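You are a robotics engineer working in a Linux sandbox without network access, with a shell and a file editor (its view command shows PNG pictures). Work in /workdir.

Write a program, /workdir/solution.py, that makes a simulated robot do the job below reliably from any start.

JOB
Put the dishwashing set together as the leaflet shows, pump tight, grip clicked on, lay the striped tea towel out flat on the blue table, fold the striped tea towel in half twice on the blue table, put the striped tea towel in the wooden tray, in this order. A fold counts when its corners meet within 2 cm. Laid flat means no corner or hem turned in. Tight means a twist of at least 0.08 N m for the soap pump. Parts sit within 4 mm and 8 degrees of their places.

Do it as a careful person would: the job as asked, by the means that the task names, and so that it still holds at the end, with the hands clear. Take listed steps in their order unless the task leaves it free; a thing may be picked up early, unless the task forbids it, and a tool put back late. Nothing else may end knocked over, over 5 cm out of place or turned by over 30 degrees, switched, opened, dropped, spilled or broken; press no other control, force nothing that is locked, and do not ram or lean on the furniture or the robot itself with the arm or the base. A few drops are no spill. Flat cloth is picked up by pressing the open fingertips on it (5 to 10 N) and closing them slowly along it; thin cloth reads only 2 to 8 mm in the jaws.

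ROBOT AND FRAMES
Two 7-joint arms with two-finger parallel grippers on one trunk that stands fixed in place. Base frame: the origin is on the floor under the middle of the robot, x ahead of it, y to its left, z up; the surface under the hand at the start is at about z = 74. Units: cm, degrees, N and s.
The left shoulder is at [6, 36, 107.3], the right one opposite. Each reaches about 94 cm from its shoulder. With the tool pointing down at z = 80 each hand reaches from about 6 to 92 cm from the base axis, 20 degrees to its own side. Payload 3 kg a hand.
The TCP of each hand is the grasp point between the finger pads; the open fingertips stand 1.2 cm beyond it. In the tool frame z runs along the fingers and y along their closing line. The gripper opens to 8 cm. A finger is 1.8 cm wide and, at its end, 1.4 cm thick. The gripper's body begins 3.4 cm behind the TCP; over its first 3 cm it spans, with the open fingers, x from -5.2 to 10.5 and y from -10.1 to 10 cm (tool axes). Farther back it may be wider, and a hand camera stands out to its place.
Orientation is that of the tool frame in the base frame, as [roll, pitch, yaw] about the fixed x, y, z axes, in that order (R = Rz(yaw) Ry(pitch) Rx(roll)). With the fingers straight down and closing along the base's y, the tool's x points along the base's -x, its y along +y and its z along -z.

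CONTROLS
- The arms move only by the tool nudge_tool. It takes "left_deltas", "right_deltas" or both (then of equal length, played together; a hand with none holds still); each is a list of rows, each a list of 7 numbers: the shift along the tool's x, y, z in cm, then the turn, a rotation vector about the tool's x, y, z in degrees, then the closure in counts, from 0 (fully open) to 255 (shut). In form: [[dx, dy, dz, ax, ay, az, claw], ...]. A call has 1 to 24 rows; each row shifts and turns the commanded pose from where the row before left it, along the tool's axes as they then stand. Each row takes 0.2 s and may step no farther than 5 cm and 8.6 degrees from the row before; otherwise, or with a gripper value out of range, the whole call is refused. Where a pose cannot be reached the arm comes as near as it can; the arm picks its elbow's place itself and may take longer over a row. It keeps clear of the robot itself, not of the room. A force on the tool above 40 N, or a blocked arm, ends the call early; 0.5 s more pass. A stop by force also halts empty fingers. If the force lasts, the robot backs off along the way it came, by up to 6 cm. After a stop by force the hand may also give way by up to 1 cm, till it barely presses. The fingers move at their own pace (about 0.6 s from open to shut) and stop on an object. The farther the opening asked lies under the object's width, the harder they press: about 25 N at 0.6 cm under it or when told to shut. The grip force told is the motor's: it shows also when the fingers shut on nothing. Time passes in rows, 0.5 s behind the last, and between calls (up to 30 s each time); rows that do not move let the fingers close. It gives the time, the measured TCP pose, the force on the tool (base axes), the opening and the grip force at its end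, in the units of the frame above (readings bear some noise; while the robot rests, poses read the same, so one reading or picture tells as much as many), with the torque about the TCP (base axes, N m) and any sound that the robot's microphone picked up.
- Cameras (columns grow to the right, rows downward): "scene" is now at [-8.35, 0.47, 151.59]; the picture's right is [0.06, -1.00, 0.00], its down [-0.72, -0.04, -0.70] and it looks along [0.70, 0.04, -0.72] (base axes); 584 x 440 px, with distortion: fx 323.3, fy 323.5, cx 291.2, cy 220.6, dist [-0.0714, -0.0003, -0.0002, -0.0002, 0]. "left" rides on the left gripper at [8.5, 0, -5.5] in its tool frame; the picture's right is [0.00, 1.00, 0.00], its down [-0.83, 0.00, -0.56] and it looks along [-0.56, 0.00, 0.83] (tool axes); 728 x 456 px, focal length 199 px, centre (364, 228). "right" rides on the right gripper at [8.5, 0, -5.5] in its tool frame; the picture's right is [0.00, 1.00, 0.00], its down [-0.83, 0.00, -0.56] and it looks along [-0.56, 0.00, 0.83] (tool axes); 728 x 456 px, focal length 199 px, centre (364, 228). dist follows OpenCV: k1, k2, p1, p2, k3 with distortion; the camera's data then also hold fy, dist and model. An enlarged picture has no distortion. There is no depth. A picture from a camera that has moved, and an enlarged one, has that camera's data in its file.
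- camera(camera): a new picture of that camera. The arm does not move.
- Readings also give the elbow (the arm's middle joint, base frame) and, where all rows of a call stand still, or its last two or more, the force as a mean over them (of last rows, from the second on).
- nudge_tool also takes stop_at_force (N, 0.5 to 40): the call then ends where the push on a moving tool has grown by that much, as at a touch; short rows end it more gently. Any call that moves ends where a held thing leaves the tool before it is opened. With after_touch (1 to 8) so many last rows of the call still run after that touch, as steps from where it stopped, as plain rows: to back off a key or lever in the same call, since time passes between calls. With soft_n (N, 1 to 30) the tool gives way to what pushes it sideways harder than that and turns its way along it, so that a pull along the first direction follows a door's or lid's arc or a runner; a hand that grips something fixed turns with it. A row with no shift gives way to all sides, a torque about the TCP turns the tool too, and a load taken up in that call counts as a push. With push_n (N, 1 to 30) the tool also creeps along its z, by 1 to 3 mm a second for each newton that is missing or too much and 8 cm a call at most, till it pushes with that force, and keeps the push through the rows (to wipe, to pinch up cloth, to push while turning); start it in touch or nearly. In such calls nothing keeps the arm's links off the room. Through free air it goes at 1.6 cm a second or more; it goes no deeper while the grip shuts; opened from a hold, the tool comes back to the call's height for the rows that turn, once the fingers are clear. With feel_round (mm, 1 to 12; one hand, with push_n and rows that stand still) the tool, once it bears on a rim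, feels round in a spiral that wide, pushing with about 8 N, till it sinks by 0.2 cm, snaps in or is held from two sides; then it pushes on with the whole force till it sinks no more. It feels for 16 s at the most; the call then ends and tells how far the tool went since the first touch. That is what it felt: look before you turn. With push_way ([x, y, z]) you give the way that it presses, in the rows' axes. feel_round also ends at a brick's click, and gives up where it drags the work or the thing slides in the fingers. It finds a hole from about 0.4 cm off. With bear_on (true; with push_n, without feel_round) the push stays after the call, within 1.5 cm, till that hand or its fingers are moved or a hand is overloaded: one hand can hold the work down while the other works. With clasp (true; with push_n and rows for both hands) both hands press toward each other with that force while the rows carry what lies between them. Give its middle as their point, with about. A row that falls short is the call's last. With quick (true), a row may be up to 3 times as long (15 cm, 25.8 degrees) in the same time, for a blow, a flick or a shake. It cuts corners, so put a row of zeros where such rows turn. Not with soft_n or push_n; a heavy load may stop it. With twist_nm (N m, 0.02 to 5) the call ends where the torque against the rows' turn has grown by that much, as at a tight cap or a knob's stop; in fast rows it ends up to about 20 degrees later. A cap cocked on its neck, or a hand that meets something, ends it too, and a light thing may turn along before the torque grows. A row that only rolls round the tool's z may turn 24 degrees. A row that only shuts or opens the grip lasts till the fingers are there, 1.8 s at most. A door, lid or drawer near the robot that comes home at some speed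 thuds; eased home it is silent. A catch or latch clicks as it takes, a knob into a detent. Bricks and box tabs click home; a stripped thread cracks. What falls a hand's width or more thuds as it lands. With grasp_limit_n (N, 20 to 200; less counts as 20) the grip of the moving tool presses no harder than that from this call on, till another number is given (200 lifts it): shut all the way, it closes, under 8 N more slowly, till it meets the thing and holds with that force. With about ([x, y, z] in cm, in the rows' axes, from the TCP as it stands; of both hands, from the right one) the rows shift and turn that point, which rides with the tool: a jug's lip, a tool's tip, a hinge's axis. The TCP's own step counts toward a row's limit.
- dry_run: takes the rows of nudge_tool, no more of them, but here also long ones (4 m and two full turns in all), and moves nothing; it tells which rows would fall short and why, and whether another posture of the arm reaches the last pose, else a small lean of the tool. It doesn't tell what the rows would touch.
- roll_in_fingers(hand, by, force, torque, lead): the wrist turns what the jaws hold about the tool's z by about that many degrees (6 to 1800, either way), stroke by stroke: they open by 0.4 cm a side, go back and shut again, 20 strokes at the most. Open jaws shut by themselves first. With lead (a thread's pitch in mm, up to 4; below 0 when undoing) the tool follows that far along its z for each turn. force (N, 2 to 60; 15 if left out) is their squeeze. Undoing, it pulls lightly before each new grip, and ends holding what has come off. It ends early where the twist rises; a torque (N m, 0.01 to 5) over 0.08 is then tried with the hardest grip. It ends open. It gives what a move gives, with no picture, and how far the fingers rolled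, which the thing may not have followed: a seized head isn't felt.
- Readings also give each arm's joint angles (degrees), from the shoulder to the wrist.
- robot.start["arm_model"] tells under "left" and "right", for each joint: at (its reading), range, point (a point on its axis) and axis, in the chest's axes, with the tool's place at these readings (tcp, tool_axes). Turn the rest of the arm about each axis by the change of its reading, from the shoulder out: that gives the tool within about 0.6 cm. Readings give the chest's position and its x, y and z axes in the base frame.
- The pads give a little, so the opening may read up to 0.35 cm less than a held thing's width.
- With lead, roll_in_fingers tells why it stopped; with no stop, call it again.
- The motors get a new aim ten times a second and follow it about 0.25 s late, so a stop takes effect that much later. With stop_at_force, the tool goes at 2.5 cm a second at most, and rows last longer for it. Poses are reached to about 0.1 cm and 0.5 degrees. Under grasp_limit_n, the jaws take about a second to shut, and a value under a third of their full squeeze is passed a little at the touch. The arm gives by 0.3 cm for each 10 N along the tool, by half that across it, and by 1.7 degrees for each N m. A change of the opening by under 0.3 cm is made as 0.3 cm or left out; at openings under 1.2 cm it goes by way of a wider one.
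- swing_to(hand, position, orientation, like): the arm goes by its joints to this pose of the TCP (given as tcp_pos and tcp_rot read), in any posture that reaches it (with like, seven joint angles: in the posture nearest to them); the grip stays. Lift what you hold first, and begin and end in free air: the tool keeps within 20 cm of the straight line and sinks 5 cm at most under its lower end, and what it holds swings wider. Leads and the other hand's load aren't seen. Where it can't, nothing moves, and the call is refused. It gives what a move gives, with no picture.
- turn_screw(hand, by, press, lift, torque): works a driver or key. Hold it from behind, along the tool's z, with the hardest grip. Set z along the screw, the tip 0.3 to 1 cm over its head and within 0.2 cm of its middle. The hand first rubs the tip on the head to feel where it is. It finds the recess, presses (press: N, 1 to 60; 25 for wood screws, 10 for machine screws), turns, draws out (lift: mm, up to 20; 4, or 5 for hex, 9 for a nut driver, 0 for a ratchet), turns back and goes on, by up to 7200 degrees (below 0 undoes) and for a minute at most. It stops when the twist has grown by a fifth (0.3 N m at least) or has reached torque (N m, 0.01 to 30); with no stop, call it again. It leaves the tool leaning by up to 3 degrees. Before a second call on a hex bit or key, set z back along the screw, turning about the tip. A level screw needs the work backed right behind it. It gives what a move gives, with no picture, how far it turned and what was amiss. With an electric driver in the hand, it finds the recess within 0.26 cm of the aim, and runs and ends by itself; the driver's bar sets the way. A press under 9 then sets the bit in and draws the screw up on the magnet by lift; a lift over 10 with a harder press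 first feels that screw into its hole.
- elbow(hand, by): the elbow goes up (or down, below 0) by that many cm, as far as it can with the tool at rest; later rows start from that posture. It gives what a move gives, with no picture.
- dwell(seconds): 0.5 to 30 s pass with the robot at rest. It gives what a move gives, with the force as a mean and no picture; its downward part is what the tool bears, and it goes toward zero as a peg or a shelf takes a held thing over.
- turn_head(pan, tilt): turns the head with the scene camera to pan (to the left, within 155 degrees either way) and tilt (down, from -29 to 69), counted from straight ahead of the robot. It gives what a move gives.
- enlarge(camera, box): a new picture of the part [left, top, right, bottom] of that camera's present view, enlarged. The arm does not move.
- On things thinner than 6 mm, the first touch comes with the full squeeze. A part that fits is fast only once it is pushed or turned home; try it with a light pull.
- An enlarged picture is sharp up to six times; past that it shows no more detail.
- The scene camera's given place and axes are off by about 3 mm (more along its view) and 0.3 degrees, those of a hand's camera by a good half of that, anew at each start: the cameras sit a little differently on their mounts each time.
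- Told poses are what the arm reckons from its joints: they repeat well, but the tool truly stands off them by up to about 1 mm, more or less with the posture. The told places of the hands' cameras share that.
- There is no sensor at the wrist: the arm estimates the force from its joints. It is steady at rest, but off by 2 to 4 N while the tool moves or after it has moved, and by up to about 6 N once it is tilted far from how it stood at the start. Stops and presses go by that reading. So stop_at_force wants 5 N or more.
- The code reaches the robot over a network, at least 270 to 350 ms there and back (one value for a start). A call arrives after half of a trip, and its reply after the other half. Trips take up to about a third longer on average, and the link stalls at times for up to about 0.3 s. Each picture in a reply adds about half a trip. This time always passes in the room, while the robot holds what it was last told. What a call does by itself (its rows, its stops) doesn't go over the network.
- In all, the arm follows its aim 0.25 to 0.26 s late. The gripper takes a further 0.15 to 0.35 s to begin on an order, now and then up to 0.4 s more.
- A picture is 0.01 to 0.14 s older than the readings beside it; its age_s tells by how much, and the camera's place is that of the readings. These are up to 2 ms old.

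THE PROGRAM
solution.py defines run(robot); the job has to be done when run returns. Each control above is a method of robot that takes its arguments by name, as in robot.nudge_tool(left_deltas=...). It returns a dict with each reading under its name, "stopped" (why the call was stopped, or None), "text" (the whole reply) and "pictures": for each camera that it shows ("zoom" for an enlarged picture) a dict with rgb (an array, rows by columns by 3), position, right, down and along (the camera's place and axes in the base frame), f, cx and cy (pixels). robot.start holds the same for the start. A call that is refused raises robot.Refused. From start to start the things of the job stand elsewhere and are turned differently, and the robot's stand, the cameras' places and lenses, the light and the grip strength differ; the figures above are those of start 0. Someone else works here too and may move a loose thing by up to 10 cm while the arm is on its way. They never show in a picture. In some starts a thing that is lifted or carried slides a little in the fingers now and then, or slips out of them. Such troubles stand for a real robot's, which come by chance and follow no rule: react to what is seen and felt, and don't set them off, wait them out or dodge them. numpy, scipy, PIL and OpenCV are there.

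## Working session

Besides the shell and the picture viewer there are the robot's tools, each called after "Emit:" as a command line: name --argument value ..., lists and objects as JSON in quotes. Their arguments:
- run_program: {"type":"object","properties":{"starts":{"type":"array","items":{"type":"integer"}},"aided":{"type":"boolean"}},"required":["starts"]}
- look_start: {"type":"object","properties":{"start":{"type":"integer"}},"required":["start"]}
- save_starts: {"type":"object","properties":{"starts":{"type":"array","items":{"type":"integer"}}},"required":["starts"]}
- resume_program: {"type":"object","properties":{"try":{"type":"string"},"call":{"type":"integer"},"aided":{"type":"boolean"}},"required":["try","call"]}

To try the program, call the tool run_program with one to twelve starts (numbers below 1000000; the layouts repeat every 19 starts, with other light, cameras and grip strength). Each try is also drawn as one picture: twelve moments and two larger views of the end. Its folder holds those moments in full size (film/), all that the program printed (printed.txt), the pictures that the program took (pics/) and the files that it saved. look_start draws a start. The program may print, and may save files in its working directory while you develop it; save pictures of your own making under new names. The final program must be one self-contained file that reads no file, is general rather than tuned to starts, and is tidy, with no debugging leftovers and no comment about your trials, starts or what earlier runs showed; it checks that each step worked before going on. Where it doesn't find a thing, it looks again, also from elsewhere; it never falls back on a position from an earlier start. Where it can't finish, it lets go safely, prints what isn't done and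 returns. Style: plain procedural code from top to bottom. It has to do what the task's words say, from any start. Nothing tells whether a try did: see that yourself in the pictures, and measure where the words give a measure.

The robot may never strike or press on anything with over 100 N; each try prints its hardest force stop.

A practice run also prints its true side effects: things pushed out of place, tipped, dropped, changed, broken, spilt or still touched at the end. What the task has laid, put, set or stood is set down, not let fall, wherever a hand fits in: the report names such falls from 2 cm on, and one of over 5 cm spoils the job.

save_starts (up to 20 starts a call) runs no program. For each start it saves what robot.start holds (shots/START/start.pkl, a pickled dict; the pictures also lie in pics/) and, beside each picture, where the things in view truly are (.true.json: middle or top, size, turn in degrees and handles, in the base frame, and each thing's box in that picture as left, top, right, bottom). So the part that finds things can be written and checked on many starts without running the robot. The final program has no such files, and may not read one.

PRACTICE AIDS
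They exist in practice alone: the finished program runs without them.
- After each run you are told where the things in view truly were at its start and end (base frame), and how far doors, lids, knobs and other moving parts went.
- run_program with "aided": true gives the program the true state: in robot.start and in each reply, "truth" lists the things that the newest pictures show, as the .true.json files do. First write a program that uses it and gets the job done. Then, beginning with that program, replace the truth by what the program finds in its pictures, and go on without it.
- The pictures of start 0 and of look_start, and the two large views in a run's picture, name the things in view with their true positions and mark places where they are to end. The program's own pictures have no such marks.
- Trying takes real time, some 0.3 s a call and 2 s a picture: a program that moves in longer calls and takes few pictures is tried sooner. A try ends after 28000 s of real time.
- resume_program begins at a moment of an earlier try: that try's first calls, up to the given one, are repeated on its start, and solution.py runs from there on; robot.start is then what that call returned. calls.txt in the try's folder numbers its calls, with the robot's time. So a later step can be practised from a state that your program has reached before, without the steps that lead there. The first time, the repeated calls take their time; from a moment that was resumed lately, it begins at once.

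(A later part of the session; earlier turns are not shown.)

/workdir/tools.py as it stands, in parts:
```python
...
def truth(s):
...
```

```bash
cd /workdir; cat src/a_geom.py src/d_motion.py src/e_plan.py src/f_atowel.py
```

```text
import re
from collections import namedtuple

import cv2
import numpy as np
from scipy import ndimage
from scipy.spatial import cKDTree
from scipy.spatial.transform import Rotation

TABLE = 74.0
RANDOM = np.random.default_rng(0)


# ---------------------------------------------------------------- frames (4 x 4, cm and degrees)

def shift(x=0.0, y=0.0, z=0.0):
    frame = np.eye(4)
    frame[:3, 3] = x, y, z
    return frame


def turn(x=0.0, y=0.0, z=0.0):
    """The frame turned by a rotation vector."""
    frame = np.eye(4)
    frame[:3, :3] = Rotation.from_rotvec([x, y, z], degrees=True).as_matrix()
    return frame


def inverse(frame):
    return np.linalg.inv(frame)


def apply(frame, points):
    return np.asarray(points, float) @ frame[:3, :3].T + frame[:3, 3]


def unit(vectors):
    return vectors / (np.linalg.norm(vectors, axis=-1, keepdims=True) + 1e-9)


def wrap(angle, period=360.0):
    return (angle + period / 2) % period - period / 2


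def heading(vector):
    return np.degrees(np.arctan2(vector[1], vector[0]))


def rotation_vector(frame):
    return Rotation.from_matrix(frame[:3, :3]).as_rotvec(degrees=True)


def pointing_down(position, yaw=0.0, tilt=0.0, side=0.0):
    """A tool pose. At yaw 0 the camera is on the robot's side; a tilt above 0 raises the camera."""
    return shift(*position) @ turn(z=yaw) @ turn(y=180) @ turn(y=tilt) @ turn(x=side)


# ---------------------------------------------------------------- shapes

RING_ANGLES = np.radians(np.concatenate([90 * k + np.linspace(0, 90, 9) for k in range(4)]))
RING_CORNERS = np.repeat([[1, 1], [-1, 1], [-1, -1], [1, -1]], 9, axis=0)


def ring(z, half_x, half_y, radius):
    """The points round a level rectangle with rounded corners."""
    flat = RING_CORNERS * [half_x - radius, half_y - radius] + radius * np.c_[np.cos(RING_ANGLES), np.sin(RING_ANGLES)]
    return np.c_[flat, np.full(len(flat), z)]


def solid(sections, place=np.eye(4)):
    """A body through cross-sections of rising z, each (z, radius) or (z, half x, half y, corner radius)."""
    sections = np.array([(z, *size) if len(size) == 3 else (z, *size * 3) for z, *size in sections], float)
    capped = [(sections[0, 0], 0, 0, 0), *sections, (sections[-1, 0], 0, 0, 0)]
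    rings = np.array([ring(*section) for section in capped])
    angles = RING_ANGLES + wrap(np.roll(RING_ANGLES, -1) - RING_ANGLES, 2 * np.pi) / 2
    outward = np.c_[np.cos(angles), np.sin(angles), 0 * angles]
    middles = (rings + np.roll(rings, -1, 1)) / 2
    rise = np.diff(middles, axis=0)
    normals = unit(outward * rise[..., 2:] - [0, 0, 1] * (rise * outward).sum(-1, keepdims=True))
    return dict(sections=sections, inward=inverse(place), rings=apply(place, rings),
                normals=normals @ place[:3, :3].T, middles=apply(place, (middles[1:] + middles[:-1]) / 2))


def box(x, y, z, radius=0.02):
    half = (x[1] - x[0]) / 2, (y[1] - y[0]) / 2, radius
    return solid([(z[0], *half), (z[1], *half)], shift(np.mean(x), np.mean(y)))


def distance(solids, points):
    """About how far the points lie outside the solids (below 0: inside)."""
    nearest = np.full(points.shape[:-1], np.inf)
    for body in solids:
        x, y, z = np.moveaxis(apply(body["inward"], points), -1, 0)
        heights = body["sections"][:, 0]
        half_x, half_y, radius = (np.interp(z, heights, body["sections"][:, k]) for k in (1, 2, 3))
        dx, dy = np.abs(x) - half_x + radius, np.abs(y) - half_y + radius
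        flat = np.hypot(np.maximum(dx, 0), np.maximum(dy, 0)) + np.minimum(np.maximum(dx, dy), 0) - radius
        dz = np.maximum(heights[0] - z, z - heights[-1])
        outside = np.hypot(np.maximum(flat, 0), np.maximum(dz, 0))
        nearest = np.minimum(nearest, outside + np.minimum(np.maximum(flat, dz), 0))
    return nearest


def along_segments(starts, ends, spacing):
    """Evenly spaced points on line segments, and the segments' directions there."""
    lengths = np.linalg.norm(ends - starts, axis=1)
    total = np.cumsum(lengths)
    marks = np.arange(spacing / 2, total[-1], spacing)
    index = np.searchsorted(total, marks)
    ways = unit(ends - starts)[index]
    return ends[index] - ways * (total[index] - marks)[:, None], ways


def surface(solids, spacing):
    """Points all over the solids."""
    points = []
    for body in solids:
        for lower, upper in zip(body["rings"], body["rings"][1:]):
            for share in np.linspace(0, 1, int(np.linalg.norm(upper - lower, axis=1).max() / spacing) + 2):
                loop = lower + share * (upper - lower)
                points += [loop[::9], along_segments(loop, np.roll(loop, -1, 0), spacing)[0]]
    points = np.concatenate(points)
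    return points[np.unique(np.round(points / spacing * 1.5), axis=0, return_index=True)[1]]


def model(solids, lines=(), spacing=0.5):
    """A thing's shape, from its foot up. Lines are rims that show on its faces."""
    return dict(solids=solids, lines=list(lines), points=surface(solids, spacing))


# ---------------------------------------------------------------- moving the arms

SHOULDERS = {"left": np.array([6.0, 36.0]), "right": np.array([6.0, -36.0])}
SHOULDER_HEIGHT = 107.3
EASY_YAW = {"left": -45.0, "right": 45.0}
state = {"robot": None, "reading": None, "claw": {"left": 0, "right": 0}, "heard": "", "hold": None}


class Setback(Exception):
    """A step did not work as it should."""


def command(name, **arguments):
    try:
        reply = getattr(state["robot"], name)(**arguments)
    except state["robot"].Refused as refusal:
        raise Setback(f"a move was refused: {refusal}") from None
    if "left_tcp_pos" in reply:
        state["reading"] = reply
        state["heard"] += "".join(line for line in reply["text"].splitlines() if line.startswith("heard"))
    return reply


def tool(hand):
    frame = shift(*state["reading"][hand + "_tcp_pos"])
    frame[:3, :3] = Rotation.from_euler("xyz", state["reading"][hand + "_tcp_rot"], degrees=True).as_matrix()
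    return frame


def opening(hand):
    return state["reading"][hand + "_grip_width"]


def raised(frame, height):
    return shift(z=height) @ frame


def wrist_turn(hand, frame):
    """How far the pose's yaw lies from the middle of the wrist's range."""
    return wrap(heading(frame[:3, 1]) - 90 - heading(frame[:2, 3] - SHOULDERS[hand]) - EASY_YAW[hand])


def arm_stretch(hand, frame):
    """How far the wrist is from the shoulder at this pose. The arm manages about 21 to 71 cm."""
    x, y, z = apply(inverse(frame), [*SHOULDERS[hand], SHOULDER_HEIGHT])
    return np.hypot(np.hypot(x, y) - 8.8, z + 20.7)


def pose_numbers(hand, frame):
    """The position, yaw, tilt and side tilt of a pose, with the yaw counted within the wrist's range."""
    yaw, tilt, side = Rotation.from_matrix((frame @ turn(y=180))[:3, :3]).as_euler("ZYX", degrees=True)
    middle = heading(frame[:2, 3] - SHOULDERS[hand]) + EASY_YAW[hand]
    return np.r_[frame[:3, 3], middle + wrap(yaw - middle), tilt, -side]


def between(hand, start, goal, step=4.5, count=None):
    """Evenly spaced poses after start, up to goal."""
    first, last = pose_numbers(hand, start), pose_numbers(hand, goal)
    change = last - first
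    count = count or int(max(np.linalg.norm(change[:3]) / step, np.abs(change[3:]).sum() / 8)) + 1
    return [pointing_down(numbers[:3], *numbers[3:]) for numbers in np.linspace(first, last, count + 1)[1:]]


def through(hand, goals, step=4.5):
    """Poses from the present one through all the goals."""
    stops = [tool(hand), *goals]
    return [pose for start, goal in zip(stops, stops[1:]) for pose in between(hand, start, goal, step)]


def rows_for(hand, poses):
    steps = [inverse(start) @ goal for start, goal in zip([tool(hand), *poses], poses)]
    return [[*map(float, step[:3, 3]), *map(float, rotation_vector(step)), state["claw"][hand]] for step in steps]


def play(paths, **options):
    """Sends each hand along its poses. Gives why it stopped early, or None."""
    for first in range(0, len(next(iter(paths.values()))), 24):
        rows = {hand + "_deltas": rows_for(hand, poses[first:first + 24]) for hand, poses in paths.items()}
        for row, *_ in rows.values():
            row[:6] = (row[:6] / np.max([1, np.linalg.norm(row[:3]) / 4.9, np.linalg.norm(row[3:6]) / 8.5])).tolist()
        stopped = command("nudge_tool", **rows, **options)["stopped"]
        if stopped:
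            return stopped
    return None


def move(hand, *goals, step=4.5, **options):
    return play({hand: through(hand, goals, step)}, **options)


def claw_for(width):
    return int(round(np.clip(255 * (1 - width / 8), 0, 255)))


def set_fingers(hand, width, **options):
    state["claw"][hand] = claw_for(width)
    command("nudge_tool", **{hand + "_deltas": [[0, 0, 0, 0, 0, 0, state["claw"][hand]]]}, **options)
    return opening(hand)


def trial_shortfall(stops):
    """By how much the hands would miss their way if they went through the stops together."""
    paths = {hand: [tool(hand)] for hand in stops[0]}
    for goals in stops:
        for hand, goal in goals.items():
            paths[hand] += between(hand, paths[hand][-1], goal, count=24 // len(stops))
    reply = state["robot"].dry_run(**{hand + "_deltas": rows_for(hand, poses[1:]) for hand, poses in paths.items()})["text"]
    note("trial", reply.replace("\n", " | ")[:300])
    return sum(map(float, re.findall(r"short by ([\d.]+) cm", reply)))


# ---------------------------------------------------------------- keeping clear of things

# Boxes in the tool frame, each (lowest corner, highest corner).
HAND_BOXES = [((-1.7, -10.2, -5.0), (1.7, 10.2, -3.4)), ((-2.4, -10.2, -8.0), (2.4, 10.2, -5.0)),
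              ((-3.2, -10.2, -11.5), (3.2, 10.2, -8.0)), ((-5.2, -1.7, -8.9), (0.0, 1.7, -4.3)),
              ((7.2, -1.5, -8.7), (11.0, 1.5, -4.5)), ((0.0, -1.5, -11.5), (9.0, 1.5, -6.4)),
              ((-4.6, -4.6, -16.0), (4.6, 4.6, -11.5)), ((-6.0, -6.0, -27.0), (6.0, 6.0, -16.0))]
FINGER_STEPS = [(-0.3, 1.2, 1.5), (-1.8, -0.3, 2.0), (-3.4, -1.8, 2.6)]
CORNERS = np.array([[x, y, z] for x in (0, 1) for y in (0, 1) for z in (0, 1)])
world = {"things": {}, "table": None, "towel": np.zeros((0, 3)), "seated": []}


def finger_boxes(narrowest, widest):
    """The room that the fingers take up between two openings."""
    return [((-0.9, min(inner, outer), back), (0.9, max(inner, outer), front))
            for back, front, thickness in FINGER_STEPS
            for inner, outer in np.outer([-1, 1], [narrowest / 2, widest / 2 + thickness])]


def obstacles(*but):
    things = [apply(frame, MODELS[name]["points"]) for name, frame in world["things"].items() if name not in but]
    return np.concatenate([world["towel"], *things])


def clearance(pose, boxes, points):
    """The least gap between the boxes at this tool pose and the points, up to 3 cm."""
    low, high = np.moveaxis(np.array(boxes, float), 1, 0)
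    local = apply(inverse(pose), points)
    local = local[((local > low.min(0) - 3) & (local < high.max(0) + 3)).all(1)]
    beyond = np.maximum(low[:, None] - local, local - high[:, None])
    return (np.linalg.norm(np.maximum(beyond, 0), axis=-1) + np.minimum(beyond.max(-1), 0)).min(initial=3.0)


def height_over_table(pose, boxes):
    low, high = np.moveaxis(np.array(boxes, float), 1, 0)
    return apply(pose, low[:, None] + CORNERS * (high - low)[:, None])[..., 2].min() - TABLE


def room_at(pose, fingers, points, own=np.zeros((0, 3))):
    """The least gap round the hand at a pose and on its way in. Only the fingers may touch the own points."""
    gaps = [height_over_table(pose, HAND_BOXES), height_over_table(pose, fingers) + 0.8,
            clearance(pose, HAND_BOXES, own) + 0.8]
    for back in (0, 2.5, 5, 7.5):
        if min(gaps) > 0:
            gaps.append(clearance(pose @ shift(z=-back), HAND_BOXES + fingers, points))
    return min(gaps)


def way_over(hand, start, goal, boxes, points):
    """Stops from start to goal that lead up, across and down, no higher and no farther round than is needed to pass the points."""
    best = None
    sideways = np.cross([0, 0, 1], unit(goal[:3, 3] - start[:3, 3]))
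    for detour in (0, 9, -9, 18, -18):
        for height in min(start[2, 3], goal[2, 3]) + np.arange(0, 24, 2.0):
            up, down = (raised(pose, max(height - pose[2, 3], 0)) for pose in (start, goal))
            middle = shift(*detour * sideways) @ between(hand, up, down, count=2)[0]
            gap = min(min(clearance(pose, boxes, points), height_over_table(pose, boxes), arm_stretch(hand, pose) - 20.5)
                      for pose in between(hand, up, middle, 2.0) + between(hand, middle, down, 2.0))
            if best is None or gap > best[0] + 0.2:
                best = gap, [up, middle, down, goal]
            if gap > 1.5:
                break
        if best[0] > 1:
            break
    note("way", best[0], detour)
    return best[1]


def travel(hand, goal, load=(), but=()):
    """Takes the hand, and the load's boxes, over everything to the goal."""
    boxes = HAND_BOXES + finger_boxes(opening(hand), max(opening(hand), 8 - state["claw"][hand] * 8 / 255)) + list(load)
    stopped = move(hand, *way_over(hand, tool(hand), goal, boxes, obstacles(*but)))
    if stopped:
        raise Setback(f"the {hand} hand was stopped on its way: {stopped}")
    if np.linalg.norm(tool(hand)[:3, 3] - goal[:3, 3]) > 1.5:
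        raise Setback(f"the {hand} hand fell short")


def towel_heap(view):
    """Points over the crumpled towel, for the hands to keep clear of."""
    grid = floor_grid(*world["table"], 1.0)
    yellow = sample(likeness(view, "yellow"), project(view, grid + [0, 0, 2]), cv2.BORDER_CONSTANT) > 0.5
    labels, count = ndimage.label(ndimage.binary_dilation(yellow, iterations=2))
    heap = labels == 1 + np.bincount(labels[yellow], minlength=count + 2)[1:].argmax()
    depth = ndimage.distance_transform_edt(heap)[heap]
    return np.concatenate([grid[heap] + np.outer(share * np.minimum(depth * 1.5, 7), [0, 0, 1]) for share in (0.5, 1)])
```

```bash
cd /workdir; nproc; free -g
```

```text
2
               total        used        free      shared  buff/cache   available
Mem:               3           0           3           0           0           3
Swap:              0           0           0
```

```bash
cd /workdir; grep -n -i "tray" src/b_models.py src/f_look.py src/h_set.py | cut -c1-220; cat /tmp/trail2.py | head -50; cut -c1-260 runs/055_start18/log.txt; cat ed.py
```

```text
src/b_models.py:23:    "tray": model([solid([(0, 14.5, 11, 1.2), (2.2, 14.5, 11, 1.2)])], spacing=1.0),
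src/b_models.py:51:    "tray": ((-0.7, 0.37, -0.44), (0.3, 0.07, 0.09)),
src/b_models.py:69:    "tray": [(UPRIGHT, range(0, 180, 6))],
src/f_look.py:147:    find([scene], "tray", world["table"])
src/f_look.py:148:    world["tray rim"] = world["things"]["tray"][1, 3] + 11
exec(open('/tmp/trail.py').read().split('for path')[0])
for tail in ([(26,3),(27,-9),(25,-15),(18,-17.5),(10.3,-17.3)],[(25,3),(28,-9),(26,-15),(19,-17),(10.3,-17.3)],[(24,3),(26,-9),(24,-14),(18,-16.5),(10.3,-17.3)],[(34,1),(36,-9),(30,-16),(21,-17),(12,-16.7)]):
    print(tail)
    for w0,h0 in((20,-55),(20,-65),(11,-60)):
        print('  ',w0,h0,[sim([(26,w0)]+tail,L,h0) for L in (11,13,16)])
 862.3 table ((39.9, 99.9), (-65.0, 55.0)) leaflet None [41.2 -1.7 74.1] [72.7 -2.1 75.0] [72.5 -1.3 75.1] [41.5 -1.3 74.2] open 0.52 top 75.3 D 31.52
 869.0 chart #0 area 0.53 [41.2 -1.7 74.1] [72.7 -2.1 75.0] [72.5 -1.3 75.1] [41.5 -1.3 74.2] open 0.52 top 75.3 D 31.52
 869.0 middle [57.40 -4.00] 0.07
 869.0 middle [57.40 -22.00] 0.08
 875.4 take right [57.0 -22.0 75.3 90.0 -0.0 -0.0] -0.0 7.0
 884.6 pressed r z75.45 F8.7
 889.2    ! nudge_tool stopped in row 7 (right hand): the held thing left the tool; the commanded pose is now the measured one []
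 891.9 pinch 0.39 [41.3 -3.0 74.1] [72.6 -3.2 74.9] [72.4 -2.5 75.0] [41.6 -2.6 74.2] open 0.48 top 76.2 D 31.31
 904.7 pressed l z75.56 F6.1
 908.6 ridge 1 3.78 0.39 z76.09 [43.4 -3.4 74.1] [70.6 -3.7 74.9] [70.4 -3.0 74.9] [43.8 -3.0 74.2] open 0.42 top 80.6 D 27.21
 915.1 ridge 2 0.87 0.39 z76.16 [43.5 -3.4 74.1] [69.7 -3.2 75.0] [69.4 -2.4 75.0] [44.6 -2.7 74.2] open 0.42 top 80.6 D 26.22
 918.2 layers 17.071771157660976 16 0.84 0.39 [55.0 -2.2 75.5] [56.9 -2.7 76.0] [58.3 -1.4 77.2] [54.2 -1.4 78.8] open 0.07 top 92.4 D 4.40
 921.3 layers -3.5 17 0.84 0.39 [33.7 -2.1 76.7] [35.7 -2.7 77.0] [37.2 -1.5 78.2] [32.9 -1.2 80.1] open 0.07 top 93.5 D 4.71
 923.3 layers -3.5 9 0.84 0.39 [34.5 -2.3 68.6] [36.5 -2.8 69.1] [37.5 -1.5 70.3] [32.7 -2.0 72.0] open 0.07 top 85.5 D 5.12
 925.6 layers 8 3 0.84 0.39 [37.5 -2.0 69.9] [39.5 -2.6 70.2] [39.2 -1.3 70.9] [38.0 -1.3 72.2] open 0.18 top 79.5 D 2.82
 927.9 layers 21 2.5 0.84 0.39 [47.5 -1.9 74.5] [47.9 -2.2 74.1] [49.3 -1.3 74.1] [49.7 -1.2 74.8] open 0.22 top 79.0 D 2.33
 929.4 layers 24.2 1 0.84 0.42 [50.4 -1.7 74.6] [50.8 -2.0 74.1] [52.3 -1.2 74.1] [52.6 -1.0 74.8] open 0.24 top 77.6 D 2.32
 936.1 released ('left', 'right') {'wipe': (4.5, 0)} [50.2 -1.8 74.7] [50.6 -2.0 74.1] [52.1 -1.2 74.1] [51.7 -1.4 74.9] open 0.27 top 75.5 D 2.08
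 944.3 chart #1 area 0.27 [50.2 -1.8 74.7] [50.6 -2.0 74.1] [52.1 -1.2 74.1] [51.7 -1.4 74.9] open 0.27 top 75.5 D 2.08
 944.3 folded [22.8 17.0] [22.4 22.8 22.7 22.2 22.4 22.6 22.2 22.5 22.6 22.6 22.8 23.0] [17.2 17.0 16.8 16.6 16.6 16.4 16.4 16.4 16.4 16.4 16.2 16.2]
 944.3 True
 968.0 pinch 0.39 [50.0 -1.7 74.7] [50.5 -2.0 74.1] [51.9 -1.1 74.1] [51.5 -1.4 74.9] open 0.24 top 77.8 D 2.08
 969.2   at [63.8 -21.0 77.8] [50.1 -1.9 74.7] [50.6 -2.2 74.1] [52.0 -1.3 74.1] [51.6 -1.6 74.8] open 0.23 top 79.9 D 2.08 q [-16 41 30]
 971.9   at [65.0 -28.1 80.8] [55.8 -8.3 74.7] [56.1 -8.6 74.1] [57.7 -7.9 74.1] [57.3 -8.2 74.8] open 0.21 top 82.9 D 2.03 q [-21 36 28]
 975.2   at [67.0 -39.9 81.8] [63.0 -18.3 74.8] [63.4 -18.5 74.1] [65.1 -18.3 74.1] [64.4 -18.8 74.9] open 0.21 top 83.9 D 2.21 q [-29 36 26]
 977.7   at [65.0 -46.0 80.9] [64.5 -22.7 74.3] [64.8 -22.9 74.1] [66.5 -22.9 74.1] [65.7 -23.4 74.6] open 0.21 top 83.1 D 2.02 q [-33 35 23]
 980.3   at [58.0 -48.5 79.2] [66.6 -27.2 77.6] [66.8 -27.7 75.9] [68.8 -27.8 76.4] [67.5 -28.5 77.6] open 0.21 top 81.6 D 2.58 q [-33 28 17]
 983.0   at [50.3 -48.4 77.3] [68.1 -32.2 75.3] [68.3 -32.5 74.6] [69.7 -33.8 74.6] [68.0 -33.6 75.4] open 0.22 top 80.0 D 2.37 q [-28 23 10]
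 991.0 released ('right',) {} [68.1 -32.2 75.2] [68.3 -32.5 74.6] [69.7 -33.8 74.6] [68.0 -33.6 75.3] open 0.23 top 79.0 D 2.34
 993.9 find tray 0.33 e[0.01 0.00 0.00]
 997.3 chart #2 area 0.23 [68.1 -32.2 75.2] [68.3 -32.5 74.6] [69.7 -33.8 74.6] [68.0 -33.6 75.3] open 0.23 top 79.0 D 2.34
 997.3 folded [22.0 17.0] [21.6 21.2 21.8 21.2 21.0 20.2 19.4 18.8 18.4 17.8 17.6 16.2] [17.2 17.0 16.8 16.4 16.2 16.0 15.8 15.6 15.4 14.8 11.4 8.2]
 997.3 False 1.0 1.0
 997.3 DONE [{'name': 'striped tea towel', 'centre': [59.2, -41.5, 75.5], 'corners': [[48.1, -48.5, 76.3], [69.6, -49.0, 75.7], [69.7, -33.8, 74.6], [52.5, -36.0, 75.6]], 'top_z': 79.0, 'own_corners': [[68.1, -32.2, 75.2], [68.3, -32.5, 74.6], [69.7, -33.8, 74
 997.3 [{'name': 'wooden tray', 'centre': [60.0, -42.0, 75.1], 'size': [22.0, 29.0, 2.2], 'yaw': -90.0, 'tilt': 0, 'foot_top_z': [74.0, 76.2]}]
def sub(f,a,b,n=1):
    f=f if '/' in f else [x for x in __import__('glob').glob('src/*.py') if x.split('/')[1].startswith(f)][0]
    s=open(f).read(); assert a in s,(f,a); open(f,'w').write(s.replace(a,b,n))
def func(f,name,new):
    """replace top-level def name by new text"""
    import re
    f=f if '/' in f else [x for x in __import__('glob').glob('src/*.py') if x.split('/')[1].startswith(f)][0]
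    s=open(f).read(); m=re.search(r'^def %s\(.*?(?=\n\n\n|\Z)'%name,s,re.S|re.M); assert m,(f,name)
    open(f,'w').write(s[:m.start()]+new.strip('\n')+s[m.end():] if new else s[:m.start()]+s[m.end()+3:])
```

```bash
cd /workdir
cat /tmp/trail.py | head -20; python - <<'E'
from tools import *
import numpy as np
for s in range(19):
    T=truth(s)
    T=T if isinstance(T,list) else list(T.values())
    t=[x for x in T if 'tray' in x['name']][0]; c=t.get('centre') or t['top']; f=c[0]-20.1; rim=c[1]+11
    l=[x for x in T if x['name']=='leaflet'][0]; a=np.radians(l['yaw']); R=np.array([[np.cos(a),-np.sin(a)],[np.sin(a),np.cos(a)]])
    P=np.array([[-21,-9.65],[21,-9.65]])@R.T+l['centre'][:2]-[f,rim]
    print(s,round(f),round(rim),np.round(P).tolist())
E
```

```text
import numpy as np
def sim(path,L,h0=-55.4):
    P=np.array(path,float); q=P[0]-L*np.array([np.cos(np.radians(h0)),np.sin(np.radians(h0))]); out=[]; worst=0
    for a,b in zip(P,P[1:]):
        for s in np.linspace(0,1,100)[1:]:
            p=a+s*(b-a); d=(p-q)/np.linalg.norm(p-q); q=p-L*d
            worst=max(worst,np.degrees(np.arccos(np.clip(d@(b-a)/np.linalg.norm(b-a),-1,1))))
        out.append(round(np.degrees(np.arctan2(d[1],d[0]))))
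    return out,round(worst)
for path in ([(17.6,12.4),(32,2),(34,-8),(27,-14),(11.4,-16.1)],[(17.6,12.4),(30,3),(31,-5),(25,-12),(11.4,-16.1)],[(17.6,12.4),(36,3),(37,-4),(30,-11),(11.4,-16.1)],
             [(28,12.4),(34,3),(33,-5),(26,-12),(11.4,-16.1)],[(28,12.4),(34,2),(33,-7),(26,-14),(11.4,-16.1)]):
    print(path,[sim(path,L) for L in (11,14,17)])Traceback (most recent call last):
  File "<stdin>", line 7, in <module>
IndexError: list index out of range
```

```bash
cd /workdir; cat tools.py | head -20; python - <<'E'
from tools import *
T=truth(0); print(type(T)); print([ (x['name']) if isinstance(x,dict) else x for x in T])
E
```

```text
import pickle, json, numpy as np, cv2, glob
def truth(s):
    out={}
    for c in ('scene','left','right'):
        seen={}
        for t in json.load(open(f'/workdir/shots/{s}/pics/000_{c}.true.json'))['things']:
            k=t['name']; 
            key=(k,tuple(t.get('centre',t.get('top'))))
            out[key]=t
    return list(out.values())
def sheet(files,out,cols=3,scale=1.0):
    ims=[cv2.imread(f) if isinstance(f,str) else f for f in files]
    ims=[cv2.resize(i,None,fx=scale,fy=scale,interpolation=cv2.INTER_AREA if scale<1 else cv2.INTER_CUBIC) for i in ims]
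    h=max(i.shape[0] for i in ims); w=max(i.shape[1] for i in ims)
    rows=(len(ims)+cols-1)//cols
    S=np.zeros((rows*h,cols*w,3),np.uint8)
    for k,i in enumerate(ims):
        S[k//cols*h:k//cols*h+i.shape[0],k%cols*w:k%cols*w+i.shape[1]]=i
    cv2.imwrite(out,S)
def load(f):
<class 'list'>
['stoneware organizer', 'drain insert', 'scouring pad', 'scouring pad', 'amber soap bottle', 'brush cup', 'dish soap cake', 'pot brush head', 'soap pump', 'pot brush grip', 'striped tea towel', 'blue table', 'tray', 'pump stand', 'wooden tray']
```

```bash
cd /workdir; cat src/f_look.py; python - <<'E'
from tools import *
import numpy as np
for s in range(19):
    T=truth(s)
    t=[x for x in T if 'tray' in x['name']][0]; c=t.get('centre') or t['top']; f=c[0]-20.1; rim=c[1]+11
    l=[x for x in T if x['name']=='leaflet']
    if not l: print(s,'no leaflet',round(f),round(rim)); continue
    l=l[0]; a=np.radians(l['yaw']); R=np.array([[np.cos(a),-np.sin(a)],[np.sin(a),np.cos(a)]])
    P=np.array([[-21,-9.65],[21,-9.65]])@R.T+l['centre'][:2]-[f,rim]
    print(s,round(f),round(rim),np.round(P).tolist())
E
```

```text
# ---------------------------------------------------------------- looking

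PARTS = ["stand", "pink pad", "blue pad", "bottle", "cake", "brush head", "brush grip", "insert", "cup", "pump"]
PARKED = {"left": pointing_down([30, 62, 112]), "right": pointing_down([30, -58, 112])}
UNTWISTED = [-45, -40, 0, 148, 0, 72, -45]
FOUND, CONFIRMED = 0.3, 0.21
HAND_SHOWS_FROM_ROW = 386
lenses = {}


def learn_lenses():
    """Notes each camera's lens, and how it sits on its carrier."""
    for camera, picture in state["reading"]["pictures"].items():
        frame = shift(*picture["position"])
        frame[:3, :3] = np.transpose([picture["right"], picture["down"], picture["along"]])
        lenses[camera] = dict(mount=frame if camera == "scene" else inverse(tool(camera)) @ frame, error=np.zeros(3),
                              f=picture["f"], cx=picture["cx"], cy=picture["cy"], size=picture["rgb"].shape[1::-1])


def look(camera, centre=None, radius=None):
    """An enlarged view of a ball round the centre; without one, of all that the camera sees."""
    lens = lenses[camera]
    carrier = np.eye(4) if camera == "scene" else tool(camera)
    size = np.array(lens["size"])
    room = size if camera == "scene" else size * [1, HAND_SHOWS_FROM_ROW / size[1]]
    middle, half = room / 2, size / 2 * room[1] / size[1]
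    if centre is not None:
        x, y, depth = apply(inverse(carrier @ lens["mount"]), centre)
        depth = max(depth, 2.0)
        half = size / size[1] * np.clip(lens["f"] * radius * np.linalg.norm([x, y, depth]) / depth ** 2, size[1] / 12, half[1])
        middle = np.clip([lens["cx"] + lens["f"] * x / depth, lens["cy"] + lens["f"] * y / depth], half, room - half)
    picture = state["robot"].enlarge(camera=camera, box=[int(edge) for edge in np.r_[middle - half, middle + half]])
    blockers = [] if camera == "scene" else [(hand_model(opening(camera)), carrier)]
    view = as_view(picture["pictures"]["zoom"], blockers, lens.get("table_blueness"))
    lens.setdefault("table_blueness", view["table_blueness"])
    view.update(axes=carrier[:3, :3], position=view["position"] + carrier[:3, :3] @ lens["error"])
    return view


def middle_of(name, frame=None):
    points = MODELS[name]["points"]
    return apply(world["things"][name] if frame is None else frame, (points.min(0) + points.max(0)) / 2)


def radius_of(name):
    return np.linalg.norm(np.ptp(MODELS[name]["points"], axis=0)) / 2


def bodies(*but):
    return [(MODELS[name], frame) for name, frame in world["things"].items() if name not in but]


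def set_place(name, frame):
    """Notes a thing's place. What sits in the organizer goes with it."""
    for part in world["seated"] if name == "organizer" else []:
        world["things"][part] = frame @ inverse(world["things"][name]) @ world["things"][part]
    world["things"][name] = frame


def park(*hands):
    for hand in hands:
        here = tool(hand)
        move(hand, raised(here, max(100 - here[2, 3], 0)), PARKED[hand])


def overhead(hand, x, y, height=30.0):
    """A pose from which the hand's camera looks straight down on the place, or as nearly as the arm reaches."""
    offset = np.array([x + 7, y]) - SHOULDERS[hand]
    return pointing_down([*SHOULDERS[hand] + unit(offset) * min(np.linalg.norm(offset), 70), TABLE + height], tilt=17)


def look_down(hand, x, y, height=30.0, load=(), but=()):
    travel(hand, overhead(hand, x, y, height), load, but)
    return look(hand, [x, y, TABLE], 0.72 * (height + 8))


def find(views, name, area, rests=None, least=FOUND):
    """Searches the area for the thing and notes where it is. Gives whether it was found."""
    (front, back), (right, left) = world["table"]
    area = np.clip(area[0], front + 1, back), np.clip(area[1], right, left - 1)
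    matches = [search(views, name, rests or RESTS[name], area, bodies(name))]
    if name == "pump" and "stand" in world["things"]:
        hanging = world["things"]["stand"] @ shift(z=8.5)
        matches += [judge(views, name, hanging @ turn(z=yaw), table_ways(FULL_TURN), bodies(name)) for yaw in FULL_TURN]
    score, frame = max(matches, key=lambda match: match[0])
    note("find", name, score, frame)
    found = score > least and middle_of(name, frame)[0] > front
    if found:
        set_place(name, frame)
    return found


def around(point, reach):
    return (point[0] - reach, point[0] + reach), (point[1] - reach, point[1] + reach)


def look_for(name, load=(), but=()):
    """Finds a thing that is not where it was, and may have fallen over: first round there, then all over the table."""
    (front, _), (_, left) = world["table"]
    places = [(front + depth, left - width) for width in (15, 40, 65) for depth in (12, 30)]
    if name in world["things"]:
        x, y, _ = middle_of(name)
        places = [(x, y), (x + 5, y - 8), (x - 3, y + 8)] + sorted(places, key=lambda place: np.hypot(place[0] - x, place[1] - y))
    rests = RESTS[name] + [(FALLEN_OVER[name], FULL_TURN)] if name in FALLEN_OVER else None
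    for place in places:
        if find([look_down("left", *place, 26, load, but)], name, around(place, 20), rests):
            return
    raise Setback(f"the {name} was not found")


def calibrate():
    """Sees the organizer from several sides, which tells where it is and how far the left camera sits off its mount."""
    equations, seen, views = [np.c_[np.zeros((3, 2)), np.eye(3) / 20]], [np.zeros(3)], []
    for yaw, offset in ((-75, 2), (0, -6), (0, 3), (75, 2)):
        centre = middle_of("organizer")
        travel("left", pointing_down(centre + [0, 0, 16], yaw) @ shift(x=offset))
        views.append(look("left", centre, 12.5))
        sight = unit(centre - views[-1]["position"])
        ways = table_ways(range(0, 360, 6)) + [[*0.5 * sight, 0, 0, 0]]
        score, frame = max((judge(views[-1:], "organizer", world["things"]["organizer"], ways, bodies("organizer"),
                                  (spread, 0.6, 0.3, 0.1)) for spread in (1.0, 1.5, 2.0)), key=lambda match: match[0])
        if score < FOUND:
            return False
        weights = np.eye(3) - 0.6 * np.outer(sight, sight)
        equations.append(weights @ np.c_[np.eye(3)[:, :2], -views[-1]["axes"]])
        seen.append(weights @ (apply(frame, [0, 0, 3]) - [0, 0, TABLE + 3]))
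    solution, misfit = np.linalg.lstsq(np.concatenate(equations), np.concatenate(seen), rcond=None)[:2]
    note("calibrate", solution, misfit)
    if misfit[0] > 0.05:
        return False
    lenses["left"]["error"] += solution[2:]
    for view in views:
        view["position"] += view["axes"] @ solution[2:]
    frame[:3, 3] = *solution[:2], TABLE
    world["things"]["organizer"] = fit(views, MODELS["organizer"], frame, ways[:3], bodies("organizer"), (0.3, 0.1))[0]
    world["things"]["leaflet"] = fit(views, MODELS["leaflet"], world["things"]["leaflet"], ways[:3], bodies("leaflet"), (2, 1, 0.3))[0]
    return True


def survey():
    """Finds the table and everything on it."""
    learn_lenses()
    play({hand: between(hand, tool(hand), PARKED[hand], count=24) for hand in PARKED})
    scene = look("scene")
    world["table"] = (front, back), (right, left) = table_area(scene)
    world["things"]["leaflet"] = find_leaflet(scene, world["table"])
    find([scene], "tray", world["table"])
    world["tray rim"] = world["things"]["tray"][1, 3] + 11
    views = [look_down("left", front + 19, left - width) for width in (22, 58)]
    world["towel"] = towel_heap(views[1])
    area = (front, front + 44), (left - 88, left)
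    found = find(views, "organizer", area)
    for attempt in range(4):
        if attempt or not found:
            look_for("organizer")
        if calibrate():
            break
    else:
        raise Setback("the organizer could not be measured")
    for view in views:
        view["position"] += view["axes"] @ lenses["left"]["error"]
    for name in [name for name in PARTS if not find(views, name, area)]:
        look_for(name)


0 no leaflet 40 -21
1 35 -31 [[40.0, 74.0], [41.0, 32.0]]
2 40 -31 [[39.0, 79.0], [40.0, 37.0]]
3 no leaflet 45 -31
4 no leaflet 40 -16
5 30 -26 [[41.0, 76.0], [41.0, 34.0]]
6 35 -31 [[39.0, 76.0], [40.0, 34.0]]
7 30 -21 [[41.0, 77.0], [40.0, 35.0]]
8 25 -26 [[36.0, 82.0], [40.0, 40.0]]
9 no leaflet 40 -51
10 35 -26 [[40.0, 74.0], [40.0, 32.0]]
11 35 -26 [[39.0, 76.0], [39.0, 34.0]]
12 30 -41 [[39.0, 65.0], [39.0, 23.0]]
13 45 -21 [[37.0, 73.0], [39.0, 31.0]]
14 25 -21 [[39.0, 68.0], [37.0, 26.0]]
15 35 -26 [[40.0, 75.0], [40.0, 33.0]]
16 35 -36 [[38.0, 75.0], [38.0, 33.0]]
17 25 -26 [[40.0, 78.0], [40.0, 36.0]]
18 no leaflet 40 -31
```

```bash
cd /workdir; cat > /tmp/trail3.py <<'E'
import numpy as np
def sim(path,L,h0=-55.4):
    P=np.array(path,float); q=P[0]-L*np.array([np.cos(np.radians(h0)),np.sin(np.radians(h0))]); out=[]; cross=None; far=[]; c2=None;c3=None
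    e=lambda a:np.array([np.cos(np.radians(a)),np.sin(np.radians(a))])
    for a,b in zip(P,P[1:]):
        for s in np.linspace(0,1,100)[1:]:
            p=a+s*(b-a); d=(p-q)/np.linalg.norm(p-q); q=p-L*d; h=np.degrees(np.arctan2(d[1],d[0]))
            n=p-15.5*e(h+55.4); f=p-22.5*e(h-34.6); o=p-27.3*d; far.append(f)
            if cross is None and n[1]<0: cross=(round(n[0]),round(-(h+55.4)))
            if c2 is None and f[1]<0: c2=(round(f[0]),round(180+h-34.6))
        out.append(round(h))
    far=np.array(far); m=far[far[:,1]>22]
    return out,'near corner crosses at',cross,'far',c2,'deepest beyond w22',round(m[:,0].max())
for path in ([(26,24),(37,9),(24.5,-12.7),(10.3,-17.3)],[(26,24),(35,11),(32,2),(24,-12.5),(10.3,-17.3)],[(26,24),(33,13),(31,4),(24,-12),(10.3,-17.3)],[(26,24),(32,14),(30,3),(24.5,-11),(19,-15.5),(10.3,-17.3)]):
    print(path)
    for L in (11,13,16): print('   ',sim(path,L))
E
python /tmp/trail3.py
```

```text
[(26, 24), (37, 9), (24.5, -12.7), (10.3, -17.3)]
    ([-54, -112, -148], 'near corner crosses at', (14, 83), 'far', (43, 33), 'deepest beyond w22', 44)
    ([-54, -109, -144], 'near corner crosses at', (15, 53), 'far', (43, 34), 'deepest beyond w22', 43)
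    ([-54, -104, -138], 'near corner crosses at', (15, 48), 'far', (41, 36), 'deepest beyond w22', 42)
[(26, 24), (35, 11), (32, 2), (24, -12.5), (10.3, -17.3)]
    ([-55, -85, -111, -146], 'near corner crosses at', (14, 81), 'far', (43, 34), 'deepest beyond w22', 43)
    ([-55, -81, -108, -142], 'near corner crosses at', (15, 52), 'far', (42, 34), 'deepest beyond w22', 42)
    ([-55, -78, -104, -136], 'near corner crosses at', (14, 47), 'far', (40, 36), 'deepest beyond w22', 41)
[(26, 24), (33, 13), (31, 4), (24, -12), (10.3, -17.3)]
    ([-57, -82, -107, -144], 'near corner crosses at', (13, 79), 'far', (42, 33), 'deepest beyond w22', 42)
    ([-57, -79, -104, -140], 'near corner crosses at', (14, 49), 'far', (41, 34), 'deepest beyond w22', 41)
    ([-57, -76, -100, -134], 'near corner crosses at', (13, 44), 'far', (39, 36), 'deepest beyond w22', 40)
[(26, 24), (32, 14), (30, 3), (24.5, -11), (19, -15.5), (10.3, -17.3)]
    ([-58, -84, -104, -121, -146], 'near corner crosses at', (14, 58), 'far', (41, 34), 'deepest beyond w22', 41)
    ([-58, -81, -102, -118, -141], 'near corner crosses at', (13, 50), 'far', (40, 35), 'deepest beyond w22', 40)
    ([-57, -78, -98, -113, -135], 'near corner crosses at', (13, 42), 'far', (39, 38), 'deepest beyond w22', 39)
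```

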